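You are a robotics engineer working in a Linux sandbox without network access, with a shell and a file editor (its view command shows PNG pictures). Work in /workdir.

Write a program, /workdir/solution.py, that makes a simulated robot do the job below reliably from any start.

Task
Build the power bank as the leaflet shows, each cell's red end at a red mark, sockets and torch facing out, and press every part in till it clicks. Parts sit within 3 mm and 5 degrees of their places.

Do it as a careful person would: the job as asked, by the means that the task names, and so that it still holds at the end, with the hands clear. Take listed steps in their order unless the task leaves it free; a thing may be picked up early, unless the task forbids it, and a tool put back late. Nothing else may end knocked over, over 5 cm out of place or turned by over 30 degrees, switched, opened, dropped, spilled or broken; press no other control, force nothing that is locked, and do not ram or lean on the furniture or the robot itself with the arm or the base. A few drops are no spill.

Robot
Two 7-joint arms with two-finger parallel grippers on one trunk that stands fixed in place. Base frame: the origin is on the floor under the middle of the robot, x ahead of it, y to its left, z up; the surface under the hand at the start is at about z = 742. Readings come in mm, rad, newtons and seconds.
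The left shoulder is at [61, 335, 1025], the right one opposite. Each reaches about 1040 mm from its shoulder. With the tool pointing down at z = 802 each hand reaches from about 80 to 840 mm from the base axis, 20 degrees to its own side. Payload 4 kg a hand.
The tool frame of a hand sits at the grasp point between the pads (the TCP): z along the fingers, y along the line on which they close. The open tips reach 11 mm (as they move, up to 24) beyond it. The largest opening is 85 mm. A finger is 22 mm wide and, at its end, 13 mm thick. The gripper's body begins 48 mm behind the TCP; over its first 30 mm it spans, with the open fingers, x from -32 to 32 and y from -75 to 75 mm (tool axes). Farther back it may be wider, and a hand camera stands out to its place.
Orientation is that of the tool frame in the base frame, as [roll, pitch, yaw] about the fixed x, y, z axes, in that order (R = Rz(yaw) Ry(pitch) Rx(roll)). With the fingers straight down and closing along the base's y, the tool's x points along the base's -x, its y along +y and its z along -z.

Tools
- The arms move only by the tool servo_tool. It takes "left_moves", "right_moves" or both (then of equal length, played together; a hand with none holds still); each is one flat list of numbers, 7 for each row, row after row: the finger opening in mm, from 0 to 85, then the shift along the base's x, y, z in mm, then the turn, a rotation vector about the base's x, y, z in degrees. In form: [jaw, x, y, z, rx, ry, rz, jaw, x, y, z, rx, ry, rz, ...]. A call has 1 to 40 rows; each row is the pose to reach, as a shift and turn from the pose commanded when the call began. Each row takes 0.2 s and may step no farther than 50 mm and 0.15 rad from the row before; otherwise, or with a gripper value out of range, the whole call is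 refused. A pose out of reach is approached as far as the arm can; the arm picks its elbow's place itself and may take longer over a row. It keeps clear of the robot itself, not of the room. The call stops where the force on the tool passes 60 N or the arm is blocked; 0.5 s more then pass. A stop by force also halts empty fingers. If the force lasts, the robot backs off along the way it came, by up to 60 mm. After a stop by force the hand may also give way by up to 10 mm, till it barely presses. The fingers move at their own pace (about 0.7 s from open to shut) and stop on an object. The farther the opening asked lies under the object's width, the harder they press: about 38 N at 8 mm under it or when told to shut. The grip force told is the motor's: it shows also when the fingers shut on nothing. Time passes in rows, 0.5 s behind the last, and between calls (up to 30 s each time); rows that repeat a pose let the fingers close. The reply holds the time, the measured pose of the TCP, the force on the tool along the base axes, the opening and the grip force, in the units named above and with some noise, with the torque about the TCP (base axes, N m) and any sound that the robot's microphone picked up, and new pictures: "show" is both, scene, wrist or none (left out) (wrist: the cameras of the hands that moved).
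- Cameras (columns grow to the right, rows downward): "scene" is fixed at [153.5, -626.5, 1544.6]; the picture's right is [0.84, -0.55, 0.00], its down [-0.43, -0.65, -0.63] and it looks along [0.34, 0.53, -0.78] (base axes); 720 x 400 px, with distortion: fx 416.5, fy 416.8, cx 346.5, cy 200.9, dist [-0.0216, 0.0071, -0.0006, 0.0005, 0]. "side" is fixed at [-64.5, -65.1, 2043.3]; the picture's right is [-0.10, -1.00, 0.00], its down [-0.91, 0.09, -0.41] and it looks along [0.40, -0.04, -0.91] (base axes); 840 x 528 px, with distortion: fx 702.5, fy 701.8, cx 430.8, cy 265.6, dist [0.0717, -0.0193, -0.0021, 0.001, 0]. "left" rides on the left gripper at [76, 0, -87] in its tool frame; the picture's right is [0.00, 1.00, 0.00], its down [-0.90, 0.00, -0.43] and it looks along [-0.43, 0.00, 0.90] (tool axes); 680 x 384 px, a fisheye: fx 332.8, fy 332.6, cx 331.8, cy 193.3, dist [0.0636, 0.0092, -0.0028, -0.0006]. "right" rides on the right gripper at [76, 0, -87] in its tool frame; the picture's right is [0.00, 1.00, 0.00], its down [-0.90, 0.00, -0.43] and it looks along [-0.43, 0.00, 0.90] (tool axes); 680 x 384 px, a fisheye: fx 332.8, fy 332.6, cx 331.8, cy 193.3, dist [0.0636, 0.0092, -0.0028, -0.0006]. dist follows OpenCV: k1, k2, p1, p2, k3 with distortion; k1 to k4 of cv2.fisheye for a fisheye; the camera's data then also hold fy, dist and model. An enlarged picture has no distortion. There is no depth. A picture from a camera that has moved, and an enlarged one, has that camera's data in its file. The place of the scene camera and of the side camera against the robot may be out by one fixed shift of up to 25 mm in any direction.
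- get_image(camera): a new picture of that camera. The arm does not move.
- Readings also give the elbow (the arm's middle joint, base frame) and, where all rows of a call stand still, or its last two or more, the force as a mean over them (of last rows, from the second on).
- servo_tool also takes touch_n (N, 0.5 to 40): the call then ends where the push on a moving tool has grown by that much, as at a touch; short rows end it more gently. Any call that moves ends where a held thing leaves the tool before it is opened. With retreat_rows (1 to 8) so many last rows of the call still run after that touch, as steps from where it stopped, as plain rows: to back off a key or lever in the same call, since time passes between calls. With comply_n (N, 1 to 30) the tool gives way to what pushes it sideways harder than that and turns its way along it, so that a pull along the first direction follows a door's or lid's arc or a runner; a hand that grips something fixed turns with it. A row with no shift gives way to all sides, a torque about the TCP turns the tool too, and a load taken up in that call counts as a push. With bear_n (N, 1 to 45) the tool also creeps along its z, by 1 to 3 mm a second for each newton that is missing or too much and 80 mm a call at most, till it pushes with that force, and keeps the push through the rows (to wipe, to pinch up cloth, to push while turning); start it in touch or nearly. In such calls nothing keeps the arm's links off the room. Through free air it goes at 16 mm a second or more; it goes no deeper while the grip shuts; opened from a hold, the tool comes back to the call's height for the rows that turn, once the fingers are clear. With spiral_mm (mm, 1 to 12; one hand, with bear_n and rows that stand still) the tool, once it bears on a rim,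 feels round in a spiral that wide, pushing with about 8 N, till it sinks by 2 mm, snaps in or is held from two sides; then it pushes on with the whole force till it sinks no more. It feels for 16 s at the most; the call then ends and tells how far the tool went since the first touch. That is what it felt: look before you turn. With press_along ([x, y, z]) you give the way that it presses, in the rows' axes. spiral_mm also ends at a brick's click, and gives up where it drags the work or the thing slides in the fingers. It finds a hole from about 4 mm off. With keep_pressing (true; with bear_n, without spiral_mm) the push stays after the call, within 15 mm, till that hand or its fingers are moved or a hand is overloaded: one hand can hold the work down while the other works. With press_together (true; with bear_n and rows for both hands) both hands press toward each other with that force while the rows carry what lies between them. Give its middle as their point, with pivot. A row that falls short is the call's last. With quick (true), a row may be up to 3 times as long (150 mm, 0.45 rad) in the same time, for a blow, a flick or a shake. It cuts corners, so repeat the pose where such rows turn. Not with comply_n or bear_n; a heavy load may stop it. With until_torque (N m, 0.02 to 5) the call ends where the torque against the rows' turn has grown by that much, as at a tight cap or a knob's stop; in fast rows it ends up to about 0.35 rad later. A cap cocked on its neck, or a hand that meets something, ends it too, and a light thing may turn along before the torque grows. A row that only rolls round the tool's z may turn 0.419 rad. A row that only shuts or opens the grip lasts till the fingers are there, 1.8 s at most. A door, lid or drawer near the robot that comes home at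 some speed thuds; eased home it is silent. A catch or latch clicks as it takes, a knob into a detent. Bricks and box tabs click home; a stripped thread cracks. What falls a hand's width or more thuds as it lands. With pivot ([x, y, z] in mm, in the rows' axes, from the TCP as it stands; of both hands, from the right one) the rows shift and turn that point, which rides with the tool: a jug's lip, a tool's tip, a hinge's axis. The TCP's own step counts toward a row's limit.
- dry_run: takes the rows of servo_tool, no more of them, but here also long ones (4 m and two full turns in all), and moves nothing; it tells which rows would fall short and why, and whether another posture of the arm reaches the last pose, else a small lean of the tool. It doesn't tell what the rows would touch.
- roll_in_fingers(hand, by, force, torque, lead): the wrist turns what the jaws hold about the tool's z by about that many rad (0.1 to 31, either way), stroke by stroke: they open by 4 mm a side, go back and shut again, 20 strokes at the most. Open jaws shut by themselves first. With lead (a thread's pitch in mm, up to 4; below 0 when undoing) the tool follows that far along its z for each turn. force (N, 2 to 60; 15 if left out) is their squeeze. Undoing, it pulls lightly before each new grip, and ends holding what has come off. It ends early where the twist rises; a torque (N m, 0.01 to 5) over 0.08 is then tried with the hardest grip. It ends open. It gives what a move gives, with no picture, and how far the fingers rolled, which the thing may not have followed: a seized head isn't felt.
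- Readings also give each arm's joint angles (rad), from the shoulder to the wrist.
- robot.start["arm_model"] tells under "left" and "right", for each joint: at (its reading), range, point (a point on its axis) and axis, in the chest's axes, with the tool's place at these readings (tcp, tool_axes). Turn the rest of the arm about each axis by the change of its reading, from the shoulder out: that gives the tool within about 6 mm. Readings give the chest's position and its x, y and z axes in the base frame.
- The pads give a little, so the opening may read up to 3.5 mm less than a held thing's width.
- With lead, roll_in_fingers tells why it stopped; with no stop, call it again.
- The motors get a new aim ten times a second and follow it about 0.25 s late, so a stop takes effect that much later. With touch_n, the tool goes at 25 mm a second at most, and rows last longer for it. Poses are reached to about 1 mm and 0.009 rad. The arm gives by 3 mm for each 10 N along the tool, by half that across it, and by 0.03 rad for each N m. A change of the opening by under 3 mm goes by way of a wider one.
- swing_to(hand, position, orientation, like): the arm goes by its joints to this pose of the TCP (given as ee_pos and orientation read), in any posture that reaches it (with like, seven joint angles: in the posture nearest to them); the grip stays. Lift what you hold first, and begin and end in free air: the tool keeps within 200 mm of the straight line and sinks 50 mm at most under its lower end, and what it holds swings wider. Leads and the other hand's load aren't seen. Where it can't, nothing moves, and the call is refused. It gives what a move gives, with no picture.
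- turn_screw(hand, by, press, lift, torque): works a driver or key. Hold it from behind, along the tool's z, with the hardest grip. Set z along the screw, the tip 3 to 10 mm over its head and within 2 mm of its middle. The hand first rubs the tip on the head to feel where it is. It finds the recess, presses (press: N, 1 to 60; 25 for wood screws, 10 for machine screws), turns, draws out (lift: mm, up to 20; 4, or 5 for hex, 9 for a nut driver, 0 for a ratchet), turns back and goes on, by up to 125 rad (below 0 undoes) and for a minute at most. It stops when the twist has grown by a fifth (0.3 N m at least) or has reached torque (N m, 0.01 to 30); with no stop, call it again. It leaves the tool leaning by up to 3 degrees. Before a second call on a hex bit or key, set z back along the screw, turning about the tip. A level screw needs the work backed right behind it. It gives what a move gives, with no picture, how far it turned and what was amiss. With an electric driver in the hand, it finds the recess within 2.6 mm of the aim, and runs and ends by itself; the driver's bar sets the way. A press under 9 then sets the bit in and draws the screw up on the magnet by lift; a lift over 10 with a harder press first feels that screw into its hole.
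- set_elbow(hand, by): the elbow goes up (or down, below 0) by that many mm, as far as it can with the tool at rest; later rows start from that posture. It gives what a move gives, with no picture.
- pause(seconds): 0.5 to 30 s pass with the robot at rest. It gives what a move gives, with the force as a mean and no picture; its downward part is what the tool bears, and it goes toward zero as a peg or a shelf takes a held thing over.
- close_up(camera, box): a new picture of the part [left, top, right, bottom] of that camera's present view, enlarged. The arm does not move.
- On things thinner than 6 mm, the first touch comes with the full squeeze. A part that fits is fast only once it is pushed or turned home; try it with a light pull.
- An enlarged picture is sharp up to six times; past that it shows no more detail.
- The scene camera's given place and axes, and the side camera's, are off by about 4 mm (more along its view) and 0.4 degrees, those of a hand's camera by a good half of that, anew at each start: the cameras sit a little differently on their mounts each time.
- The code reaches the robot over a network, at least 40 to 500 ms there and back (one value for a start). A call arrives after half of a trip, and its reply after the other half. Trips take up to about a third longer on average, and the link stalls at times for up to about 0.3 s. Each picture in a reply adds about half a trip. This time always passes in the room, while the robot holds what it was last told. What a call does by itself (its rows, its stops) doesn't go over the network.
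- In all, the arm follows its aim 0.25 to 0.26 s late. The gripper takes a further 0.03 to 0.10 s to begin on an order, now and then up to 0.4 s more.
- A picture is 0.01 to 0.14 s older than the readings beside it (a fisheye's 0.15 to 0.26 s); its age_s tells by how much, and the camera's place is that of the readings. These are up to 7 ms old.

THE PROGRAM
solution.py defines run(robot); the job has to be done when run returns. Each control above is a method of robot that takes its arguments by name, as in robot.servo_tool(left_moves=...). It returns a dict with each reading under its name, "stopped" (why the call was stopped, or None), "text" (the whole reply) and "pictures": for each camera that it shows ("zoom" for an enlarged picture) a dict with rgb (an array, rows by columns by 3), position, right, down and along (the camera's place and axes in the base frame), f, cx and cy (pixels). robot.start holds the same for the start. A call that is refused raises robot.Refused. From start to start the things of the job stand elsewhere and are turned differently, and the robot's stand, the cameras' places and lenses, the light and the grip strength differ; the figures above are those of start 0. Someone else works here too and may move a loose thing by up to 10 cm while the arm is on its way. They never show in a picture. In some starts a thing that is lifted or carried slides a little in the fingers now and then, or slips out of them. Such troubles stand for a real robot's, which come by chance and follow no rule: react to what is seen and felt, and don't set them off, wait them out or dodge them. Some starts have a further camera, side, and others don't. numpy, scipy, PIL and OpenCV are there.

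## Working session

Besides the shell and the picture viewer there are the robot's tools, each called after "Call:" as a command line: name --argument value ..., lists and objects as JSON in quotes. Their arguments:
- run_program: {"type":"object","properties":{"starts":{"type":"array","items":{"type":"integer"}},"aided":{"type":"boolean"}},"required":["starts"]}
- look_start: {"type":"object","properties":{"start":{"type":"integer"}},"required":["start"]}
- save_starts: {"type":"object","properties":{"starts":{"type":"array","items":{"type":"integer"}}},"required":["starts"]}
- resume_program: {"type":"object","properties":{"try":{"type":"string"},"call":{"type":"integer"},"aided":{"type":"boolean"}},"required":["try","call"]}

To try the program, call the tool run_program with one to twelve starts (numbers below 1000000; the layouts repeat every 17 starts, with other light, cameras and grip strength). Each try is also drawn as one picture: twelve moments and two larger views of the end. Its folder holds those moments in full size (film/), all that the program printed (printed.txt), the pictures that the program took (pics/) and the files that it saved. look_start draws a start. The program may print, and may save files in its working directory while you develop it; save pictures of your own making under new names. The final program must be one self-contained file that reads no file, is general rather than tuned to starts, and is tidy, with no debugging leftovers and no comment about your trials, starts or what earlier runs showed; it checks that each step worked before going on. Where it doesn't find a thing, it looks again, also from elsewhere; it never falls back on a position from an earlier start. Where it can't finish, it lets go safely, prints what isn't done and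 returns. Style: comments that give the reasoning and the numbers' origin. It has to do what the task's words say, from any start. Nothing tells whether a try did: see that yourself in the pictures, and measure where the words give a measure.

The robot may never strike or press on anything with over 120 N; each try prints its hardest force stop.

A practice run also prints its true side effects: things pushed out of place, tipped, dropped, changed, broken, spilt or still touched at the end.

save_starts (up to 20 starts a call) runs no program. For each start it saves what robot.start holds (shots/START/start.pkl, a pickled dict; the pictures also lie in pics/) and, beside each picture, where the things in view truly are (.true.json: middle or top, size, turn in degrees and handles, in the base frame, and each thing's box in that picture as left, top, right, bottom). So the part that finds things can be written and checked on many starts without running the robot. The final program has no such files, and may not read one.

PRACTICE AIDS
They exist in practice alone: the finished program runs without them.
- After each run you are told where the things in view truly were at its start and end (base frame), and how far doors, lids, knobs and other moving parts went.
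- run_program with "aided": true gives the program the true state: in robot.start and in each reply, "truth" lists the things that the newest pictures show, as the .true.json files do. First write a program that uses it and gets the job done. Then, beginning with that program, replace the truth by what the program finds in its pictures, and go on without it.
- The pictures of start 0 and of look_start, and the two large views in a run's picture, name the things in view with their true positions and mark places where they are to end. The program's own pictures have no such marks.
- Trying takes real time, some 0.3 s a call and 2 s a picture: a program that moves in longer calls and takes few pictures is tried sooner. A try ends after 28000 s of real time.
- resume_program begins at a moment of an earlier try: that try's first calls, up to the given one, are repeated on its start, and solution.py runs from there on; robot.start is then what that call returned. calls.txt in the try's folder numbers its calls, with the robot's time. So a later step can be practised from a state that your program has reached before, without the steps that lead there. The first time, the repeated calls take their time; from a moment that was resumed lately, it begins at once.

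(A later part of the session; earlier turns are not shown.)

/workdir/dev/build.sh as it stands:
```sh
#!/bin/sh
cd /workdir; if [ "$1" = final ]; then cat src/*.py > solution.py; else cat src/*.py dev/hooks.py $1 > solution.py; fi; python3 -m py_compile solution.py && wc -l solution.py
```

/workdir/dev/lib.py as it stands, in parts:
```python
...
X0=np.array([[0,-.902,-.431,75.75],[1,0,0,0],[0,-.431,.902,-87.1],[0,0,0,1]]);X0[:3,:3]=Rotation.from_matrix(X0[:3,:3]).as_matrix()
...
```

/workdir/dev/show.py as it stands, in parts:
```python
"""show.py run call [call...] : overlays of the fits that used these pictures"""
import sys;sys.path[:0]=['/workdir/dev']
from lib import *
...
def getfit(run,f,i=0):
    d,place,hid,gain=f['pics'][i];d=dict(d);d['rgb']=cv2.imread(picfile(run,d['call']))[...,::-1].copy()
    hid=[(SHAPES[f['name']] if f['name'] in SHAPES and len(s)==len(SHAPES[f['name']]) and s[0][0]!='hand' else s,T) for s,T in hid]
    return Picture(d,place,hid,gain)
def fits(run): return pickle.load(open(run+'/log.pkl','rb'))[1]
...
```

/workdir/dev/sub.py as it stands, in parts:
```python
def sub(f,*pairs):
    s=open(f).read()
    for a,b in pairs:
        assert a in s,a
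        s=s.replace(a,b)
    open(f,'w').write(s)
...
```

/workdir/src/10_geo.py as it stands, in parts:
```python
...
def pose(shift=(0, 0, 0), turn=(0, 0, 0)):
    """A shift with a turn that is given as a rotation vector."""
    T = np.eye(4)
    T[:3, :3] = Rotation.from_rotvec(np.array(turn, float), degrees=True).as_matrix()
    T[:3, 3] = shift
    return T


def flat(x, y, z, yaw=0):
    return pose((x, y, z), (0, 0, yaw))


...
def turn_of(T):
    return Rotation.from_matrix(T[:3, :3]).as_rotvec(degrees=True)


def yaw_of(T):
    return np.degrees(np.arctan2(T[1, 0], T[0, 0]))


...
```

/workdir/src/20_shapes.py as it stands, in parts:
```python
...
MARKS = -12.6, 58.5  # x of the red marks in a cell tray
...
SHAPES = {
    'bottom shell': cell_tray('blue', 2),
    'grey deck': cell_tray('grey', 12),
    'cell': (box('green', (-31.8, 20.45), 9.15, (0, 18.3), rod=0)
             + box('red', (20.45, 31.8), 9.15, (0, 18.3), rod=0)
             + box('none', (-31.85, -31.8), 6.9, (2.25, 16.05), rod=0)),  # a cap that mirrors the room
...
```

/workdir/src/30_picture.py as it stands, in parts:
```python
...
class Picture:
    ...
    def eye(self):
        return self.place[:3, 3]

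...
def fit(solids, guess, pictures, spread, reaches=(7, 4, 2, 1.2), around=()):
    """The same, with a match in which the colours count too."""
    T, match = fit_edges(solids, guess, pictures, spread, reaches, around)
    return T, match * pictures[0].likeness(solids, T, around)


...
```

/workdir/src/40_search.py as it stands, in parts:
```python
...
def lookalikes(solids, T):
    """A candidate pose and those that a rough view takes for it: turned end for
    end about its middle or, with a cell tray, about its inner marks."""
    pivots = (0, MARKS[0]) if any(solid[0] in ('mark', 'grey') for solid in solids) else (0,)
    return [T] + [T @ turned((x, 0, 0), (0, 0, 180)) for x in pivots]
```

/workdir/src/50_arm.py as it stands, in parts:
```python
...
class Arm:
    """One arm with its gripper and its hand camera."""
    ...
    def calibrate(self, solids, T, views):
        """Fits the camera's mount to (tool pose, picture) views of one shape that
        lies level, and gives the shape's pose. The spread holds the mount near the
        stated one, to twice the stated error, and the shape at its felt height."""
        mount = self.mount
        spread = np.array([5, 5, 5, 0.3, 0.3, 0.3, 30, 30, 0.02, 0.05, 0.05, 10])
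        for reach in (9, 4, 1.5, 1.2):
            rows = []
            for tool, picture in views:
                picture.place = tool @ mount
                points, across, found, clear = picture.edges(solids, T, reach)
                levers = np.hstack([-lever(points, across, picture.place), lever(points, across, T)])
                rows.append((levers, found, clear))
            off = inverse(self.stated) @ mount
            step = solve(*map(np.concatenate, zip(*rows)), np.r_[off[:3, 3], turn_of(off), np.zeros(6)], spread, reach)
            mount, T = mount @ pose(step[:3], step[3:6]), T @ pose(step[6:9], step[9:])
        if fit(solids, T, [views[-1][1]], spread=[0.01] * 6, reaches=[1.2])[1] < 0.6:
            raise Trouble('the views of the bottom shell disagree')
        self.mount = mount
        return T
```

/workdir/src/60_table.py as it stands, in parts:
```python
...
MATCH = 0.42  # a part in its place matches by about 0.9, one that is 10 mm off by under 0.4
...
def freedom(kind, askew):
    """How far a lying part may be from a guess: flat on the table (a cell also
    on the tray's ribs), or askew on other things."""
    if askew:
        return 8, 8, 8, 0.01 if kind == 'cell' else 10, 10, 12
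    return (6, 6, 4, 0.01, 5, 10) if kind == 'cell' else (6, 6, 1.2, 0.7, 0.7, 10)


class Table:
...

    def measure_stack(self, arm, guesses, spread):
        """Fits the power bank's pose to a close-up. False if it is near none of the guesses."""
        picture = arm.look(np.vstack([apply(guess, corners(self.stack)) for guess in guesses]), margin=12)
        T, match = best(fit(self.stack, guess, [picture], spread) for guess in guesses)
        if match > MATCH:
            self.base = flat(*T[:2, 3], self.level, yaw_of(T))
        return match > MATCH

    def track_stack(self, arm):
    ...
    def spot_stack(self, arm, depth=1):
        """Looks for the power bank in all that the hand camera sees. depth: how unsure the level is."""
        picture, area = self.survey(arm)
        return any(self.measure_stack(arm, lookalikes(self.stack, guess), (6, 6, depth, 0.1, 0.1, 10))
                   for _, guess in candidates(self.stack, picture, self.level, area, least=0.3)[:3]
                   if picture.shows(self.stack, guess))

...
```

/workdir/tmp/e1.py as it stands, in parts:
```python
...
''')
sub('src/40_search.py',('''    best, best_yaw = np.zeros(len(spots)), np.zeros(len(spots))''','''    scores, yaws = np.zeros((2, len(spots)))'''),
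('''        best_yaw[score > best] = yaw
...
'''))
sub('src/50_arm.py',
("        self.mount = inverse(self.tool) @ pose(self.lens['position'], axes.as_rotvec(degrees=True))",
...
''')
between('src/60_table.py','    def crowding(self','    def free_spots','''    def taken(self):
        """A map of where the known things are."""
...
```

```bash
cd /workdir && sed -n 602,957p runs/027_start197/trace.txt | grep -v "m0.[0-3]" | cut -c1-170; python3 dev/show.py 027_start197 575 591 601 608 585 634
```

```text
[646 1288]   scan - [] + []
[649 1296]    fit stack m0.83 e0.89 [316.78  -0.01 740.04] y-93.9 t0.0 d [ 0.09 -0.61 -0.96] [-0.04 -0.    0.03] pic [649]
[659 1310]   scan - [] + []
[662 1324]    tidy 1 [  4.  32. -62. 105.  32.  63.  58.] [ 27.  21. -25. 106.  11.  56.  79.] [ 277. -322. 1387.]
[664 1325]    fit stack m0.87 e0.92 [316.67  -0.18 740.39] y-94.0 t0.0 d [ 0.17 -0.1  -0.61] [ 0.04 -0.   -0.04] pic [664]
[674 1338]    fit socket block m0.42 e0.52 [201.15 -37.57 762.5 ] y178.2 t29.6 d [-3.9   2.08 -8.47] [15.11 -9.35 17.51] pic [674]
[674 1338]   scan - [] + [('socket block', '[201.15 -37.57 762.5 ] y178.2 t29.6')]
[674 1338] ===== socket block (-59, 0, 48) try 3 fast 11 11
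[674 1338] pick
[674 1338]   plan right [15.  0.  0.  6.  0.  0.  0.  1.] [201.15 -37.57 762.5 ] y178.2 t29.6 ov 0.0 tool [ -7.  29. 132.]
[677 1348] TROUBLE in pick the socket block is not where it was
[677 1348] recover
[682 1355]    fit stack m0.94 e0.97 [316.42  -0.33 740.81] y-94.0 t0.0 d [ 0.17 -0.24 -0.19] [0.03 0.   0.  ] pic [682]
[692 1368]   scan - [] + []
[696 1376]    fit stack m0.90 e1.00 [316.94  -0.83 740.8 ] y-93.9 t0.0 d [ 0.46  0.55 -0.2 ] [-0.   -0.01  0.12] pic [696]
[704 1386]   scan - [] + []
[708 1399]    fit stack m0.95 e0.99 [316.57  -0.14 740.43] y-94.0 t0.0 d [-0.66 -0.41 -0.57] [ 0.04 -0.   -0.13] pic [708]
[718 1413]   scan - [] + []
[718 1413] ===== socket block (-59, 0, 48) try 4 fast 11 11
[718 1413] pick
[718 1413] find
[726 1432]   scan - [] + []
[733 1441]   scan - [] + []
[740 1450]   scan - [] + []
[745 1457]    fit socket block m1.00 e1.00 [ 467.1  -446.72  740.28] y124.3 t0.0 d [ 0.56 -1.6  -0.72] [-0.04 -0.    4.32] pic [745]
[745 1457]   scan - [] + [('socket block', '[ 467.1  -446.72  740.28] y124.3 t0.0')]
[745 1457]   plan right [ 0. 90.  0.  6.  0.  0.  0.  0.] [ 467.1  -446.72  740.28] y124.3 t0.0 ov 0.0 tool [  0.  -0. 230.]
[748 1466]    fit socket block m0.87 e0.90 [ 467.04 -446.28  739.29] y124.2 t0.1 d [ 0.4  -0.19 -1.  ] [-0.03  0.02 -0.11] pic [748]
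[748 1466]   plan right [ 0. 90.  0.  6.  0.  0.  0.  0.] [ 467.04 -446.28  739.29] y124.2 t0.1 ov 0.0 tool [  0.  -0. 229.]
[750 1471]    feel 5 free tool-goal [-0.57 -0.4   0.11] z 796.0 F [0.3 0.9 1. ]
[750 1471]    settle 1.2 n 0 [-0.57 -0.4   0.11] [ 0.02  0.38 -0.23]
[753 1474]    fit socket block m0.99 e1.00 [ 467.13 -446.13  738.73] y124.3 t0.2 d [ 0.07 -0.16 -0.56] [-0.15 -0.06  0.09] pic [753]
[753 1474]    fit socket block m0.93 e0.94 [ 466.91 -446.28  738.23] y124.2 t0.3 d [ 0.    0.27 -0.5 ] [-0.07 -0.02 -0.06] pic [753, 748]
[753 1474]    settle 1 n 0 [-0.33 -0.4   1.3 ] [-0.2   0.35 -0.26]
[754 1478]    feel 4 free tool-goal [-0.23 -0.2   1.  ] z 768.1 F [-0.5 -0.4 -0.7]
[755 1479]    grip 0 18.0 F [-0.6  0.6 -0.7]
[756 1481] carry
[756 1481]    to [389.79  -5.25 807.6 ] y176.0 t0.0 risk [1.  1.  0.7 0.  0.  0.  0.  0.  0.  0. ]
[759 1500]    tidy 1 [ 25.  42. -31. 101.  29.  45. 106.] [ 38.  39. -10. 101.  10.  41. 123.] [ 316. -217. 1339.]
[762 1503]    fit stack m0.92 e0.99 [316.52  -0.46 739.63] y-93.9 t0.0 d [ 0.32 -0.03 -1.37] [-0.   -0.    0.12] pic [762]
[764 1505]    fit socket block m0.99 e0.99 [390.18  -5.48 777.21] y-93.9 t0.4 d [-0.07  0.97 -1.09] [ 0.38 -0.01  0.08] pic [764]
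[764 1505]   seated [320.12  58.36 819.7 ] y176.0 t0.4 load [-0.58  0.07 30.69] y-90.1 t0.4
[764 1505] place
[764 1505]    to [320.12  58.36 841.7 ] y176.0 t0.4 risk [0.  0.  0.1 0.2 0.5 0.8 1.  1.  1.  1. ]
[768 1514]    fit stack m0.92 e0.97 [316.48  -0.1  740.09] y-93.9 t0.0 d [-0.36 -0.06 -0.91] [ 0.03  0.01 -0.02] pic [768]
[770 1516]    fit socket block m0.97 e1.00 [320.97  58.22 811.15] y-93.9 t0.2 d [ 0.    0.27 -0.35] [ 0.18 -0.    0.01] pic [770]
[770 1516]   seated [319.93  58.74 820.05] y176.0 t0.6 load [-0.85  0.07 31.05] y-90.1 t0.6
[771 1518]    feel 5 free tool-goal [-0.13  0.26 -0.15] z 828.9 F [-0.3 -0.3  0.6]
[771 1518]    settle 0.7 n 0 [-0.13  0.26 -0.15] [-0.22 -0.03 -0.  ]
[772 1520]    feel 2 free tool-goal [-0.43  0.26  0.65] z 822.7 F [0.3 0.4 1. ]
[782 1534]    settle 0.35 n 10 [-0.33  0.06 -0.05] [-0.22 -0.03 -0.  ]
[782 1534] let_go
[783 1536]    grip 25 24.9 F [ 0.4 -0.4 -0.4]
[784 1538] secure
[784 1538] press_home
[785 1540]    settle 1 n 0 [-0.68 -0.17  1.2 ] [-0.2   0.13 -0.21]
[786 1545]    feel 4 touch tool-goal [-0.28  0.23  6.4 ] z 824.5 F [ 0.9 -0.6  1.3]
[787 1547]    HEARD snap
[787 1547]    feel 5 touch tool-goal [-0.38  0.43  6.4 ] z 824.0 F [ 0.1  0.2 -0.4]
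[788 1549]   left -0.10000000000002274
[791 1552]    fit stack m0.88 e0.94 [316.56  -0.1  739.96] y-94.0 t0.0 d [-0.    0.08 -1.04] [ 0.04  0.01 -0.08] pic [791]
[791 1552] ===== torch (60, 0, 48) try 0 fast 12 12
```

View /workdir/tmp/a.png

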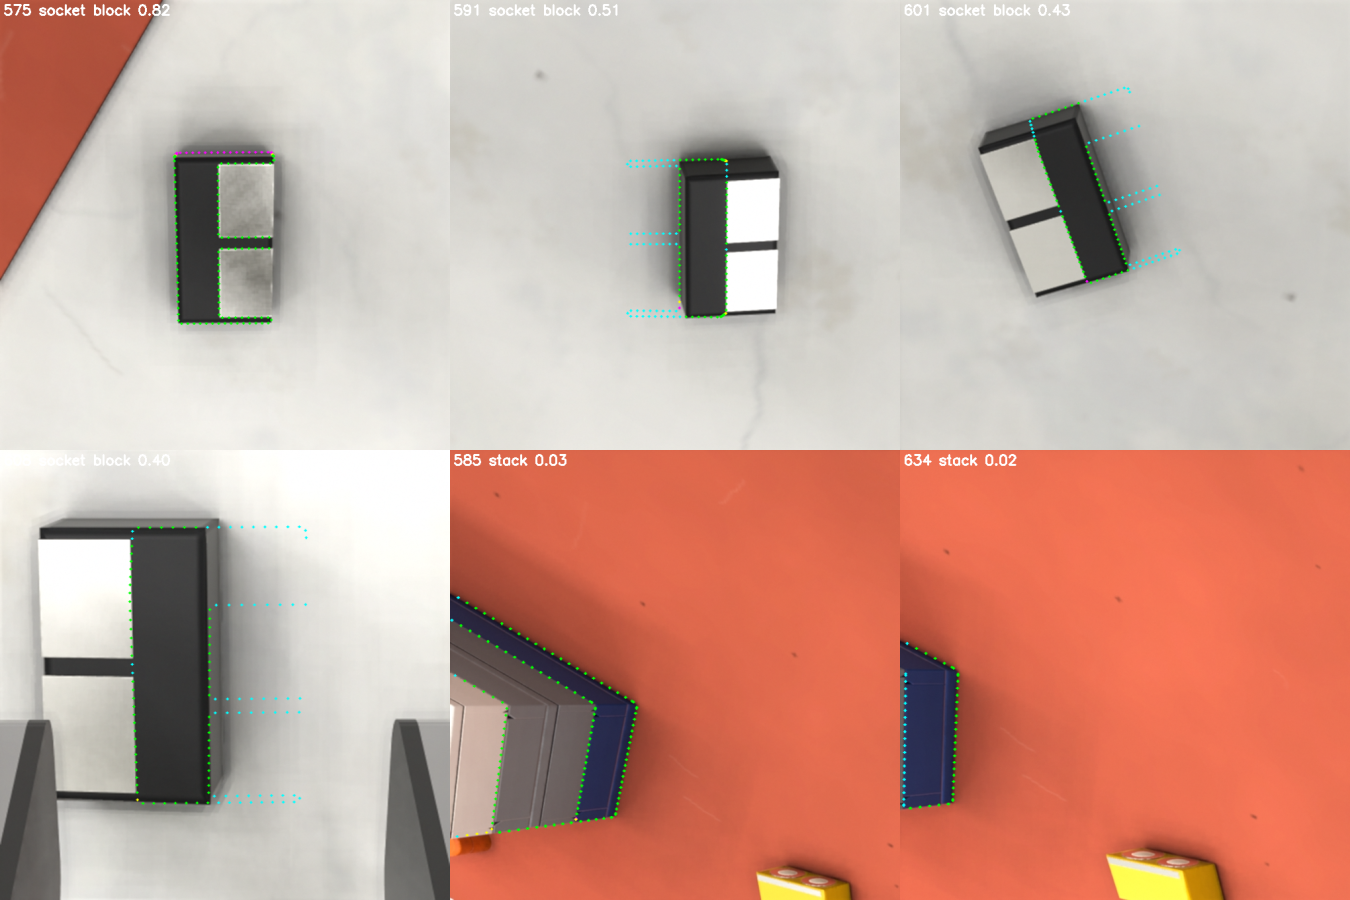

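```bash
cd /workdir && sed -n 1,95p src/20_shapes.py
```

```text
# ---------------------------------------------------------------- shapes
# A shape is a list of solids. Its frame has the origin in the middle of its
# underside and x toward the torch end of the finished power bank. The sizes
# were measured on close-ups of the parts.


def box(colour, x, y, z, rod=None):
    """One solid; a lone number n means -n..n. With rod = 0 or 2, it is the
    cylinder along that axis which fills the box."""
    low, high = np.array([(-v, v) if np.isscalar(v) else v for v in (x, y, z)], float).T
    return [(colour, low, high, rod)]


def decal(colour, x, y, z, layer=1):
    """A print on a level face; a higher layer lies on a lower one."""
    return box(colour, x, y, (z, z + 0.02 * layer))


def mirrored(solids, axis):
    flip = np.where(np.arange(3) == axis, -1, 1)
    return solids + [(c, np.minimum(lo * flip, hi * flip), np.maximum(lo * flip, hi * flip), rod)
                     for c, lo, hi, rod in solids]


MARKS = -12.6, 58.5  # x of the red marks in a cell tray


def cell_tray(colour, floor):
    """Four bays, each with a white cross on a red mark at its +x end."""
    half = box(colour, 74, (22, 25.5), (0, floor + 9.7))
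    for x in MARKS:
        half += decal('mark', (x - 9.1, x + 9.1), (3, 19.2), floor)
        half += decal('white', (x - 4.5, x + 4.6), (9.7, 12.5), floor, 2)
        half += decal('white', (x - 1.3, x + 1.45), (6.15, 16.05), floor, 2)
        half += decal('any', (x - 51.5, x - 42), (9.5, 12.5), floor)
    walls = (box(colour, (70.5, 74), 25.5, (0, floor + 9.5))
             + box(colour, (68, 70.6), 22, (floor, floor + 15))
             + box('any', (67.4, 68), 17, (floor + 2, floor + 13.5)))
    return (box(colour, 74, 25.5, (0, floor)) + mirrored(half, 1) + mirrored(walls, 0)
            + box(colour, 2.2, 21, (floor, floor + 15)) + box('any', 2.7, 17, (floor + 2, floor + 13.5))
            + box(colour, 68, 1.3, (floor, floor + 5)))


SHAPES = {
    'bottom shell': cell_tray('blue', 2),
    'grey deck': cell_tray('grey', 12),
    'cell': (box('green', (-31.8, 20.45), 9.15, (0, 18.3), rod=0)
             + box('red', (20.45, 31.8), 9.15, (0, 18.3), rod=0)
             + box('none', (-31.85, -31.8), 6.9, (2.25, 16.05), rod=0)),  # a cap that mirrors the room
    'white deck': (box('white', 73.5, 25.4, (0, 14))
                   + decal('green', 36.7, 16.8, 14)
                   + decal('dark', (-23.5, -8), 7.8, 14, 2) + decal('dark', (5.9, 29.6), 6.8, 14, 2)
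                   + decal('dark', (-67.1, -50.3), 14.3, 14) + decal('yellow', (52.2, 67.1), 11.3, 14)
                   + mirrored(mirrored(box('white', (64, 71), (19.5, 22.8), (14, 18)), 0), 1)),
    'board': (box('green', 38, 18, (0, 1.9))
              + box('dark', (-23.8, -8.2), 7.7, (1.9, 11)) + box('dark', (6.1, 29.9), 6.9, (1.9, 5))
              + box('dark', (-35.2, -29.1), (4, 13.1), (1.9, 2.8))
              + box('dark', (-35.2, -28.1), (-12, -4.9), (1.9, 2.8))),
    'socket block': (box('black', 8.9, 14.9, (0, 11))
                     + mirrored(decal('metal', (-8.9, 1.1), (1, 13.8), 11), 1)
                     + box('any', (-9.1, -8.9), 14, (1.5, 10.9))),
    'torch': (box('yellow', 7.95, 11.9, (0, 12)) + decal('plain', (5.1, 7.2), 11.1, 12)
              + box('any', (7.95, 8.8), 10.5, (1, 11))),
    'display': (box('metal', 15.9, 10.4, (0, 10)) + decal('dark', 15, (-5.6, 9.5), 10)
                + decal('cyan', 15, (-9.5, -5.6), 10) + decal('any', 9.3, (-4.4, 8.2), 10, 2)),
    'top shell': (mirrored(box('blue', 73.9, (23, 25.5), (0, 16)) + box('blue', 73.9, (11.5, 25.5), (14, 16)), 1)
                  + box('blue', (-73.9, 1), 25.5, (14, 16)) + box('blue', (35, 73.9), 25.5, (14, 16))
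                  + box('metal', (-33.2, -26.8), 3.2, (16, 20), rod=2)),
    'button': box('orange', 7.25, 7.25, (0, 8), rod=2),
}


def bounds(solids):
    return np.min([s[1] for s in solids], 0), np.max([s[2] for s in solids], 0)


def corners(solids):
    return np.array(list(itertools.product(*zip(*bounds(solids)))))


def cast(bodies, eye, points):
    """Follows the rays from the eye through the points. A body is (solids,
    pose). Gives how far each ray gets and the colour that it meets."""
    rays = unit(points - eye)
    depth = np.full(len(rays), np.inf)
    colours = np.full(len(rays), 'none', dtype='U8')
    for solids, T in bodies:
        start, way = apply(inverse(T), eye), rays @ T[:3, :3] + 1e-9
        for colour, low, high, rod in solids:
            a, b = (low - start) / way, (high - start) / way
            near, far = np.minimum(a, b).max(1), np.maximum(a, b).min(1)
            if rod is not None:
                across = [i for i in range(3) if i != rod]
```

```bash
cd /workdir && awk '/===== socket/{f=1} /===== torch/{f=0} f' runs/027_start203/trace.txt | grep -v "m0.[0-2]" | cut -c1-180 | head -75
```

```text
[550 1002] ===== socket block (-59, 0, 48) try 0 fast 11 11
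[550 1002] pick
[550 1002]   plan right [  0. 270.   0.   6.   0.   0.   0.   0.] [ 395.95 -439.46  741.52] y178.4 t0.1 ov 0.0 tool [  0.   0. 106.]
[553 1012]    tidy 1 [ 24.  25.  46. 122. -27.  43. -52.] [  1.  21.  14. 122.  -8.  38. -73.] [ 230. -262. 1403.]
[556 1014]    fit socket block m0.44 e0.46 [ 395.67 -439.09  741.71] y178.3 t0.1 d [ 0.29 -0.37  0.19] [-0.05 -0.   -0.08] pic [556]
[556 1014]   plan right [  0. 270.   0.   6.   0.   0.   0.   0.] [ 395.67 -439.09  741.71] y178.3 t0.1 ov 0.0 tool [  0.   0. 106.]
[558 1019]    feel 5 free tool-goal [-0.31  0.59 -0.51] z 797.8 F [ 0.1  0.4 -0.6]
[558 1019]    settle 1.2 n 0 [-0.31  0.59 -0.51] [-0.1   0.05  0.3 ]
[561 1022]    fit socket block m0.38 e0.47 [ 396.29 -433.79  742.1 ] y178.5 t0.1 d [-0.46 -5.32  0.38] [-0.01  0.06  0.14] pic [561]
[562 1023]    settle 1 n 1 [ 0.3  -0.26  0.22] [-0.22  0.09  0.12]
[563 1026]    feel 4 touch tool-goal [ 0.47 -0.62  3.52] z 774.4 F [-0.8 -0.7  0.8]
[563 1026] TROUBLE in pick the fingers met something beside the socket block
[563 1026] recover
[573 1037]   scan - [] + []
[576 1042]    fit stack m0.89 e0.93 [483.95 -37.53 741.07] y5.3 t0.0 d [-0.19 -0.43 -0.53] [ 0.01  0.   -0.3 ] pic [576]
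[578 1043]   scan - [] + []
[578 1043] ===== socket block (-59, 0, 48) try 1 fast 11 11
[578 1043] pick
[578 1043]   plan right [ 2.3 90.  -5.6  6.   0.   0.   0.   0. ] [ 395.87 -433.93  742.28] y178.5 t0.1 ov 0.0 tool [  0.  -0. 286.]
[581 1053]    fit socket block m0.43 e0.45 [ 395.51 -438.69  742.27] y178.5 t0.1 d [0.23 4.77 0.  ] [ 0.03  0.03 -0.04] pic [581]
[581 1053]   plan right [ 2.3 90.  -5.6  6.   0.   0.   0.   0. ] [ 395.51 -438.69  742.27] y178.5 t0.1 ov 0.0 tool [  0.  -0. 287.]
[583 1057]    feel 5 free tool-goal [-0.27  0.05 -0.07] z 798.8 F [ 0.4 -0.3 -0.8]
[583 1057]    settle 1.2 n 0 [-0.27  0.05 -0.07] [-0.3   0.47  0.24]
[586 1060]    fit socket block m0.37 e0.42 [ 395.34 -437.51  741.09] y178.4 t7.8 d [ 0.2  -1.17 -1.18] [-7.67 -0.13 -0.06] pic [586]
[586 1060]    fit socket block m0.33 e0.37 [ 396.55 -437.7   741.75] y177.6 t9.1 d [ 2.57 -1.02 -0.06] [ -6.09 -11.57  -1.49] pic [586]
[586 1060]    fit socket block m0.34 e0.39 [ 394.52 -439.31  737.82] y178.5 t4.9 d [-3.87  0.65 -4.22] [-2.12 13.57  0.3 ] pic [586]
[586 1060]    fit socket block m0.34 e0.38 [ 395.18 -441.54  735.6 ] y178.5 t11.9 d [ 0.27 -2.76 -6.84] [-6.02 -0.31  0.16] pic [586]
[586 1060]    fit socket block m0.35 e0.41 [ 395.45 -436.5   742.83] y178.2 t10.8 d [0.12 1.13 0.54] [ 7.27  0.17 -0.2 ] pic [586]
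[586 1060] TROUBLE in pick the socket block is not where it was
[586 1060] recover
[597 1071]    fit socket block m0.98 e1.00 [ 385.67 -438.26  740.86] y-1.4 t0.4 d [ 1.67 -2.26 -0.74] [ 0.01 -0.35 -1.39] pic [597]
[597 1071]   scan - [] + [('socket block', '[ 385.67 -438.26  740.86] y-1.4 t0.4')]
[600 1081]    fit stack m0.88 e0.92 [484.02 -37.56 741.  ] y5.3 t0.0 d [ 0.07 -0.04 -0.6 ] [ 0.01  0.   -0.03] pic [600]
[602 1082]   scan - [] + []
[602 1082] ===== socket block (-59, 0, 48) try 2 fast 11 11
[602 1082] pick
[602 1082]   plan right [  0. 270.   0.   6.   0.   0.   0.   0.] [ 385.67 -438.26  740.86] y-1.4 t0.4 ov 0.0 tool [  0.  -0. 286.]
[604 1092]    tidy 1 [-53.  28. -36. 117.  24.  43.  90.] [-47.  26. -28. 117.  18.  41.  96.] [ 169. -487. 1399.]
[606 1093]    fit socket block m0.98 e1.00 [ 385.59 -438.59  739.82] y-1.5 t0.4 d [-0.08 -0.33 -1.05] [-0.09 -0.04 -0.11] pic [606]
[606 1093]   plan right [  0. 270.   0.   6.   0.   0.   0.   0.] [ 385.59 -438.59  739.82] y-1.5 t0.4 ov 0.0 tool [ -0.  -0. 286.]
[608 1098]    feel 5 free tool-goal [-0.41 -0.4  -0.51] z 795.9 F [0.9 1.4 0.9]
[608 1098]    settle 1.2 n 0 [-0.41 -0.4  -0.51] [-0.09  0.18  0.19]
[611 1100]    fit socket block m0.99 e1.00 [ 385.38 -438.42  739.31] y-1.6 t0.5 d [-0.22  0.16 -0.51] [ 0.35 -0.06 -0.1 ] pic [611]
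[611 1100]    fit socket block m0.99 e1.00 [ 385.51 -438.65  738.84] y-1.5 t0.5 d [ 0.13 -0.23 -0.46] [0.08 0.06 0.08] pic [611, 606]
[611 1100]    settle 1 n 0 [-0.21 -0.25  0.6 ] [-0.53  0.08  0.21]
[612 1103]    feel 4 free tool-goal [-0.71 -0.11  0.3 ] z 768.0 F [ 0.4 -0.6 -0.7]
[613 1105]    grip 0 18.4 F [0.3 0.7 0.3]
[614 1106] carry
[614 1106]    to [ 390.   -300.    807.69] y97.2 t0.3 risk [1.  1.  1.  0.4 0.1 0.  0.  0.1 0.1 0.1]
[615 1113]    to [ 490.76 -110.85  807.6 ] y95.3 t0.0 risk [0.1 0.  0.  0.  0.  0.  0.  0.1 0.7 0.2]
[617 1123]    tidy 1 [ 13.  43. -23.  96.  21.  46.  50.] [ 19.  41. -13.  97.  12.  44.  58.] [ 340. -272. 1336.]
[620 1125]    fit stack m0.94 e1.00 [483.54 -37.41 740.28] y5.4 t0.0 d [-0.47  0.19 -1.32] [-0.   -0.    0.16] pic [620]
[622 1127]    fit socket block m0.91 e0.93 [ 489.91 -111.39  778.39] y5.3 t0.4 d [-0.34 -0.72 -0.81] [-0.12 -0.03 -0.22] pic [622]
[622 1127]   seated [425.12 -42.6  819.41] y95.6 t0.1 load [-0.4  -0.34 29.81] y90.2 t0.1
[622 1127] place
[622 1127]    to [425.12 -42.6  841.41] y95.6 t0.1 risk [0.2 0.5 0.6 0.8 0.7 0.9 1.  1.  1.  1. ]
[625 1133]    fit stack m0.78 e0.85 [483.24 -37.33 740.6 ] y5.3 t0.0 d [-0.28  0.11 -1.  ] [-0.02  0.01 -0.07] pic [625]
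[627 1135]    fit socket block m0.97 e0.99 [424.57 -43.77 810.74] y5.3 t0.9 d [-0.04 -0.66 -0.85] [-0.44  0.    0.02] pic [627]
[627 1135]   seated [424.82 -42.02 820.27] y95.5 t0.6 load [-1.07 -0.38 30.66] y90.2 t0.6
[628 1137]    feel 5 free tool-goal [-1.02  0.12 -0.27] z 829.0 F [ 0.6 -0.5  0. ]
[630 1139]    settle 0.7 n 2 [ 0.38 -0.18  0.53] [-0.17  0.05 -0.03]
[631 1141]    feel 2 free tool-goal [ 0.28 -0.28  0.53] z 822.8 F [ 0.3 -0.2  0. ]
[639 1151]    settle 0.35 n 8 [-0.22 -0.18  0.13] [-0.17  0.05 -0.03]
[639 1151] let_go
[640 1152]    grip 25 25.8 F [0.7 0.4 0.3]
[641 1153] secure
[641 1153] press_home
[642 1156]    settle 1 n 0 [-0.2   0.13  0.  ] [-0.32  0.29  0.11]
[643 1161]    HEARD snap
[643 1161]    feel 4 touch tool-goal [-0.5   0.63  4.9 ] z 823.6 F [ 0.5 -0.2  0.9]
[644 1162]   left -1.1000000000000227
[648 1166]    fit stack m0.83 e0.88 [483.48 -37.32 740.8 ] y5.4 t0.0 d [ 0.24 -0.02 -0.8 ] [-0.02  0.    0.02] pic [648]
```

```bash
cd /workdir && n=$(grep -n TROUBLE runs/027_start198/trace.txt | head -1 | cut -d: -f1); sed -n "$((n-22)),$((n+45))p" runs/027_start198/trace.txt | grep -v "m0.[0-2]" | cut -c1-170
```

```text
[316 546]    fit cell m0.63 e0.74 [381.6   98.52 778.85] y159.5 t0.9 d [-0.57 -0.01  0.11] [ 0.   -0.82 -0.03] pic [316]
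[316 546]   seated [432.03  21.29 796.24] y-20.3 t0.8 load [ 0.46 -0.01 29.75] y-180.0 t0.8
[316 546] place
[316 546]    to [432.03  21.29 818.24] y-20.3 t0.8 risk [0.6 0.6 0.7 0.8 0.9 1.  1.  1.  1.  1. ]
[319 552]    fit stack m0.93 e0.98 [396.06  23.07 741.82] y159.6 t0.0 d [-0.27 -0.16  0.12] [-0.   -0.01 -0.06] pic [319]
[321 553]    fit cell m0.72 e0.80 [432.47  21.43 787.32] y159.5 t0.9 d [ 0.91  0.07 -0.94] [-0.   -0.81  0.08] pic [321]
[321 553]   seated [432.81  21.22 797.18] y-20.4 t1.6 load [-0.46  0.06 30.68] y180.0 t1.6
[322 554]    feel 5 free tool-goal [0.59 0.08 0.52] z 813.7 F [1.2 0.4 0.1]
[322 554]    settle 0.7 n 0 [0.59 0.08 0.52] [ 0.2  -0.05 -0.08]
[323 556]    feel 3 touch tool-goal [ 0.49  0.08 11.92] z 809.1 F [-0.8  0.4  0. ]
[323 556] let_go
[324 557]    grip 26 26.2 F [ 0.7 -0.8  0.2]
[325 559] secure
[325 559] press_home
[326 561]    settle 1 n 0 [-0.47  0.48  0.2 ] [-0.36 -0.05 -0.14]
[327 564]    feel 9 touch tool-goal [ 0.63 -0.42 17.  ] z 817.4 F [-0.7 -0.2  0.8]
[328 568]    feel 15 touch tool-goal [ 0.53 -0.62 20.  ] z 817.4 F [ 0.8 -1.4  2.2]
[329 572]    feel 19 touch tool-goal [ 0.73 -1.12 22.  ] z 817.4 F [1.4 0.8 3.5]
[330 576]    feel 24 touch tool-goal [ 0.03 -2.32 24.6 ] z 817.5 F [ 1.  -0.6  3.4]
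[331 578]   left 8.600000000000023
[335 582]    fit stack m0.66 e0.89 [395.38  22.32 741.97] y159.6 t0.0 d [0.38 0.94 0.27] [ 0.   -0.   -0.07] pic [335]
[337 583]    fit cell m0.45 e0.47 [426.16  21.42 766.71] y162.2 t0.0 d [6.34 1.09 0.21] [-0.    0.04  2.6 ] pic [337]
[337 583] TROUBLE in secure the cell has not clicked in
[337 583] recover
[338 585]    go left [-2.3   1.04 -1.66] [ 39.  29.  -3.  94.   2.  57. -22.] F [0.2 0.3 0.4]
[339 587]    go left [-2.3   1.04 -1.66] [ 39.  29.  -3.  94.   2.  57. -22.] F [-0.3  0.6  0. ]
[342 589]    fit stack m0.64 e0.85 [395.16  22.15 742.12] y159.6 t0.0 d [0.15 0.24 0.42] [ 0.   -0.01  0.  ] pic [342]
[346 592]    fit cell m0.99 e0.99 [426.14  20.81 773.14] y163.0 t12.0 d [-1.46 -0.13 11.44] [ -0.01 -12.     2.91] pic [346]
[346 592]   scan - [] + [('cell', '[426.13  20.76 773.14] y163.0 t12.0')]
[346 592] ===== cell (-35.5, -11, 24.8) try 1 fast 5 5
[346 592] pick
[346 592]   plan left [1.5 0.  0.  6.  5.  0.  0.  0. ] [426.13  20.76 773.14] y163.0 t12.0 ov 0.0 tool [  2.   7. 201.]
[349 596]    fit cell m0.98 e0.99 [425.52  21.57 773.03] y162.9 t14.6 d [ 0.77 -0.6  -0.28] [ 0.   -2.6  -0.06] pic [349]
[349 596]   plan left [ 1.5  0.  -8.1  6.   0.   0.   0.   0. ] [425.52  21.57 773.03] y162.9 t14.6 ov 0.2 tool [  4.  14. 200.]
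[351 600]    feel 5 free tool-goal [-0.56  0.35 -1.43] z 828.9 F [-0.6 -0.6  0.1]
[351 600]    settle 1.2 n 0 [-0.56  0.35 -1.43] [0.5  0.4  0.22]
[354 603]    fit cell m0.64 e0.69 [426.4   21.18 773.83] y163.1 t12.6 d [-0.71  0.12  1.02] [-0.    1.96  0.18] pic [354]
[354 603]    fit cell m0.73 e0.78 [426.59  21.13 773.99] y163.0 t12.6 d [-0.87  0.11  1.21] [-0.    1.96  0.15] pic [354]
[354 603]    fit cell m0.74 e0.79 [426.75  21.07 774.12] y163.1 t12.4 d [3.52 0.12 1.86] [  0.   -15.83   0.16] pic [354]
[354 603]    fit cell m0.73 e0.78 [426.3   21.21 773.74] y163.1 t12.9 d [-5.26  0.11  1.76] [-0.   19.71  0.17] pic [354]
[354 603]    fit cell m0.83 e0.89 [425.79  21.42 773.33] y163.0 t13.7 d [ 0.82 -0.05 -0.99] [ 0.   -1.27 -0.08] pic [354, 349]
[354 603]    settle 1 n 0 [ 0.13  0.22 -1.42] [0.68 1.17 0.15]
[355 606]    feel 4 free tool-goal [-1.43  0.68 -1.41] z 802.1 F [0.1 0.5 0.2]
[356 607]    grip 0 18.6 F [0.2 0.2 1.2]
[357 609] carry
[357 609]    to [380.62  97.68 806.85] y-20.4 t0.0 risk [1.  1.  1.  1.  1.  0.9 0.8 0.7 0.6 0.5]
[361 616]    fit stack m0.79 e0.92 [395.47  22.67 742.  ] y159.6 t0.0 d [-0.11 -0.6   0.3 ] [ 0.   -0.01  0.04] pic [361]
[363 617]    fit cell m0.56 e0.73 [387.96  95.32 777.17] y159.7 t0.4 d [-0.16 -0.07 -0.1 ] [ 0.    0.26 -0.16] pic [363]
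[363 617]   seated [424.53  23.5  794.78] y-20.2 t0.3 load [ 8.68 -0.07 28.24] y-179.8 t0.3
[363 617] place
[363 617]    to [424.53  23.5  816.78] y-20.2 t0.3 risk [0.5 0.6 0.7 0.8 0.9 1.  1.  1.  1.  1. ]
[366 623]    fit stack m0.91 e0.98 [395.72  22.62 741.89] y159.6 t0.0 d [-0.25 -0.04  0.19] [-0.   -0.01  0.  ] pic [366]
[368 624]    fit cell m0.65 e0.79 [430.53  21.33 785.9 ] y159.9 t0.7 d [ 0.54  0.08 -0.68] [-0.01 -0.25  0.23] pic [368]
[368 624]   seated [425.2   23.42 795.42] y-20.5 t0.0 load [ 8.15  0.01 28.92] y179.9 t0.0
[369 626]    feel 5 free tool-goal [-0.9  -0.42 -2.02] z 809.4 F [ 0.3 -0.4 -1.4]
[373 630]    settle 0.7 n 4 [-0.1  -0.52 -0.22] [0.5  0.42 0.29]
[374 632]    feel 3 touch tool-goal [-0.1  -0.92 12.28] z 807.7 F [-1.   0.7 -0.6]
[374 632] let_go
[375 633]    grip 26 26.1 F [-0.3  0.1  1.1]
[376 634] secure
[376 634] press_home
[378 638]    settle 1 n 1 [-0.62  0.74  0.4 ] [0.23 0.04 0.17]
[379 644]    HEARD snap
[379 644]    feel 9 touch tool-goal [-0.02  0.04  8.6 ] z 809.0 F [-1.4  0.2  1.8]
[380 645]   left 0.10000000000002274
[383 648]    fit stack m0.89 e0.92 [395.89  22.29 741.95] y159.5 t0.0 d [-0.28  0.25  0.25] [ 0.   -0.01 -0.14] pic [383]
[383 648] ===== cell (-35.5, 11, 24.8) try 0 fast 6 6
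```

```bash
cd /workdir && grep -n -B9 -A8 TROUBLE runs/027_start199/trace.txt | cut -c1-170 | head -70
```

```text
289-[347 613]    fit stack m0.97 e0.99 [403.64  20.92 741.71] y-74.2 t0.0 d [1.4  0.04 0.11] [ 0.   -0.    0.21] pic [347]
290-[347 613] ===== cell (-35.5, 11, 24.8) try 0 fast 6 6
291-[347 613] pick
292-[347 613]   plan left [  0. 180.   0.   6.   0.   0.   0.   0.] [586.41 214.4  739.1 ] y107.7 t0.5 ov 0.0 tool [ -1.  -0. 300.]
293-[350 625]    tidy 1 [  38.   49.   41.   77.  -33.   66. -101.] [  27.   45.   20.   76.  -16.   61. -113.] [ 318.  137. 1296.]
294-[353 628]    fit cell m0.00 e0.00 [586.41 214.4  739.1 ] y107.7 t0.5 d [0. 0. 0.] [ 0.  0. -0.] pic [353]
295-[353 628]    fit cell m0.00 e0.00 [586.41 214.4  739.1 ] y107.7 t0.5 d [0. 0. 0.] [ 0.  0. -0.] pic [353]
296-[353 628]    fit cell m0.00 e0.00 [587.91 209.71 739.85] y107.7 t18.5 d [-0.  0. -0.] [ 0. -0. -0.] pic [353]
297-[353 628]    fit cell m0.00 e0.00 [584.91 219.08 739.91] y107.7 t17.5 d [0. 0. 0.] [-0. -0.  0.] pic [353]
298:[353 628] TROUBLE in pick the cell is not where it was
299-[353 628] recover
300-[359 635]    fit stack m0.76 e0.86 [404.46  22.24 741.57] y-74.2 t0.0 d [-1.05  1.14 -0.03] [-0.01 -0.   -0.01] pic [359]
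301-[363 639]    fit cell m0.97 e0.99 [553.36 203.94 741.16] y107.5 t2.4 d [ 0.77  0.96 -0.44] [-0.   -2.37 -2.52] pic [363]
302-[363 639]    fit cell m0.05 e0.23 [553.43 203.66 740.84] y-72.4 t0.9 d [-0.48 -0.99 -0.76] [ 0.02  0.87 -2.35] pic [363]
303-[363 639]   scan - [] + [('cell', '[553.37 203.94 741.16] y107.5 t2.4')]
304-[363 639] ===== cell (-35.5, 11, 24.8) try 1 fast 6 6
305-[363 639] pick
306-[363 639]   plan left [  0. 180.   0.   6.   0.   0.   0.   0.] [553.37 203.94 741.16] y107.5 t2.4 ov 0.0 tool [  2.   1. 304.]
--
342-[403 709]    fit cell m0.97 e0.99 [397.11 347.22 745.49] y95.5 t1.5 d [-0.66  0.96 -0.23] [-0.    1.18  0.23] pic [403]
343-[403 709]    fit cell m0.99 e0.99 [423.32 362.8  745.21] y85.2 t0.3 d [-0.4   0.94  0.18] [ 0.    0.22 -0.11] pic [403]
344-[403 709]   plan left [15. 90.  0.  6.  0.  0.  0.  1.] [397.11 347.22 745.49] y95.5 t1.5 ov 0.0 tool [  1.   0. 185.]
345-[405 714]    feel 5 free tool-goal [ 0.07 -0.1  -0.77] z 795.3 F [ 0.8  0.8 -0.2]
346-[405 714]    settle 1.2 n 0 [ 0.07 -0.1  -0.77] [0.07 0.12 0.18]
347-[407 715]    fit cell m0.01 e0.08 [401.92 349.93 745.41] y85.2 t0.2 d [ 2.23 -5.05 -0.14] [ -0.01   1.35 -10.34] pic [407]
348-[407 715]    fit cell m0.01 e0.06 [398.15 350.08 744.9 ] y76.0 t5.1 d [ 2.73 -1.31 -0.65] [ -0.25   6.65 -19.45] pic [407]
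349-[407 715]    fit cell m0.01 e0.08 [398.24 343.12 741.64] y81.7 t20.6 d [ 1.98 -0.74 -4.02] [  0.19   4.12 -12.96] pic [407]
350-[407 715]    fit cell m0.01 e0.08 [407.   347.58 741.83] y81.7 t19.3 d [-6.71 -9.88 -2.55] [  0.14   0.18 -13.08] pic [407]
351:[407 715] TROUBLE in pick the cell is not where it was
352-[407 715] recover
353-[412 722]    fit stack m0.80 e0.87 [401.97  20.07 741.51] y-73.1 t0.0 d [ 0.45 -0.51 -0.09] [ 0.   -0.01  0.01] pic [412]
354-[416 726]    fit cell m0.95 e0.98 [390.23 317.89 745.42] y92.4 t1.3 d [-0.23 -0.23  3.82] [-0.   -1.25  2.42] pic [416]
355-[416 726]    fit cell m0.03 e0.15 [390.52 314.92 745.88] y-87.3 t0.3 d [3.19 0.53 4.28] [-0.    0.31  2.71] pic [416]
356-[416 726]   scan - [] + [('cell', '[390.22 317.89 745.42] y92.4 t1.3')]
357-[416 726] ===== cell (35.5, -11, 24.8) try 1 fast 7 7
358-[416 726] pick
359-[416 726]   plan left [  0. 180.   0.   6.   0.   0.   0.   0.] [390.22 317.89 745.42] y92.4 t1.3 ov 0.5 tool [  1.   0. 277.]
```

```bash
cd /workdir && cat dev/sub.py && cp -r src dev/old/src027 && cat > tmp/e.py <<'E'
import sys;sys.path[:0]=['/workdir/dev']
from sub import *
sub('src/50_arm.py',
("""        if fit(solids, T, [views[-1][1]], spread=[0.01] * 6, reaches=[1.2])[1] < 0.6:
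""","""        tool, picture = views[-1]
        picture.place = tool @ mount
        if fit(solids, T, [picture], spread=[0.01] * 6, reaches=[1.2])[1] < 0.6:
"""))
sub('src/60_table.py',
("""    def measure_stack(self, arm, guesses, spread):
""","""    def measure_stack(self, arm, guesses, spread, least=MATCH):
"""),
("""        if match > MATCH:
            self.base = flat(*T[:2, 3], self.level, yaw_of(T))
        return match > MATCH
""","""        if match > least:
            self.base = flat(*T[:2, 3], self.level, yaw_of(T))
        return match > least
"""),
('''        """Looks for the power bank in all that the hand camera sees. depth: how unsure the level is."""
''','''        """Looks for the power bank in all that the hand camera sees. depth: how unsure the
        level is. The match must be good, as the top shell has the same outline and colour."""
'''),
("""lookalikes(self.stack, guess), (6, 6, depth, 0.1, 0.1, 10))
""","""lookalikes(self.stack, guess), (6, 6, depth, 0.1, 0.1, 10), least=0.62)
"""))
sub('src/40_search.py',
('''    """A candidate pose and those that a rough view takes for it: turned end for
    end about its middle or, with a cell tray, about its inner marks."""
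    pivots = (0, MARKS[0]) if any(solid[0] in ('mark', 'grey') for solid in solids) else (0,)
''','''    """A candidate pose and those that a rough view takes for it: turned end for end
    about its middle, about a cell tray's inner marks or, as the bare table
    passes for metal, about the socket block's black bar."""
    others = {'mark': MARKS[0], 'grey': MARKS[0], 'black': 5}
    pivots = sorted({0} | {others.get(solid[0], 0) for solid in solids})
'''))
E
python3 tmp/e.py && cat > tmp/t1.py <<'E'
import sys;sys.path[:0]=['/workdir/dev']
from show import *
import types
run='/workdir/runs/027_start197';F=fits(run)
f=[f for f in F if f['pics'][0][0]['call']==591][0]
p=getfit(run,f);s=SHAPES['socket block']
for g in lookalikes(s,f['guess']):
    T,m=fit(s,g,[p],freedom('socket block',False));print(T[:3,3],yaw_of(T),m)
run='/workdir/runs/027_start200';F=fits(run)
f=[f for f in F if f['pics'][0][0]['call']==90][0]
p=getfit(run,f);tool=f['pics'][0][2][0][1]
T=[f for f in F if f['pics'][0][0]['call']==38][0]['T']
arm=Arm.__new__(Arm);arm.mount=arm.stated=pose((75.8,.5,-87.4),turn_of(X0))
print(arm.calibrate(SHAPES['bottom shell'],T,[(tool,p)])[:3,3])
print({k:len(lookalikes(v,np.eye(4))) for k,v in SHAPES.items()})
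E
python3 tmp/t1.py; awk 'length>120' src/*.py; dev/build.sh
```

```text
def sub(f,*pairs):
    s=open(f).read()
    for a,b in pairs:
        assert a in s,a
        s=s.replace(a,b)
    open(f,'w').write(s)
def between(f,a,b,new):
    s=open(f).read();i=s.index(a);j=s.index(b,i) if b else len(s)
    open(f,'w').write(s[:i]+new+s[j:])
[ 460.98 -438.1   741.02] -52.19714717580887 0.2593143022355416
[ 460.06 -437.67  741.01] 131.74585696987862 0.006987026981059136
[ 466.68 -446.41  740.36] 127.89176486759887 0.9691925713970567
[323.88 -31.73 741.1 ]
{'bottom shell': 3, 'grey deck': 3, 'cell': 2, 'white deck': 2, 'board': 2, 'socket block': 3, 'torch': 2, 'display': 2, 'top shell': 2, 'button': 2}
1725 solution.py
```

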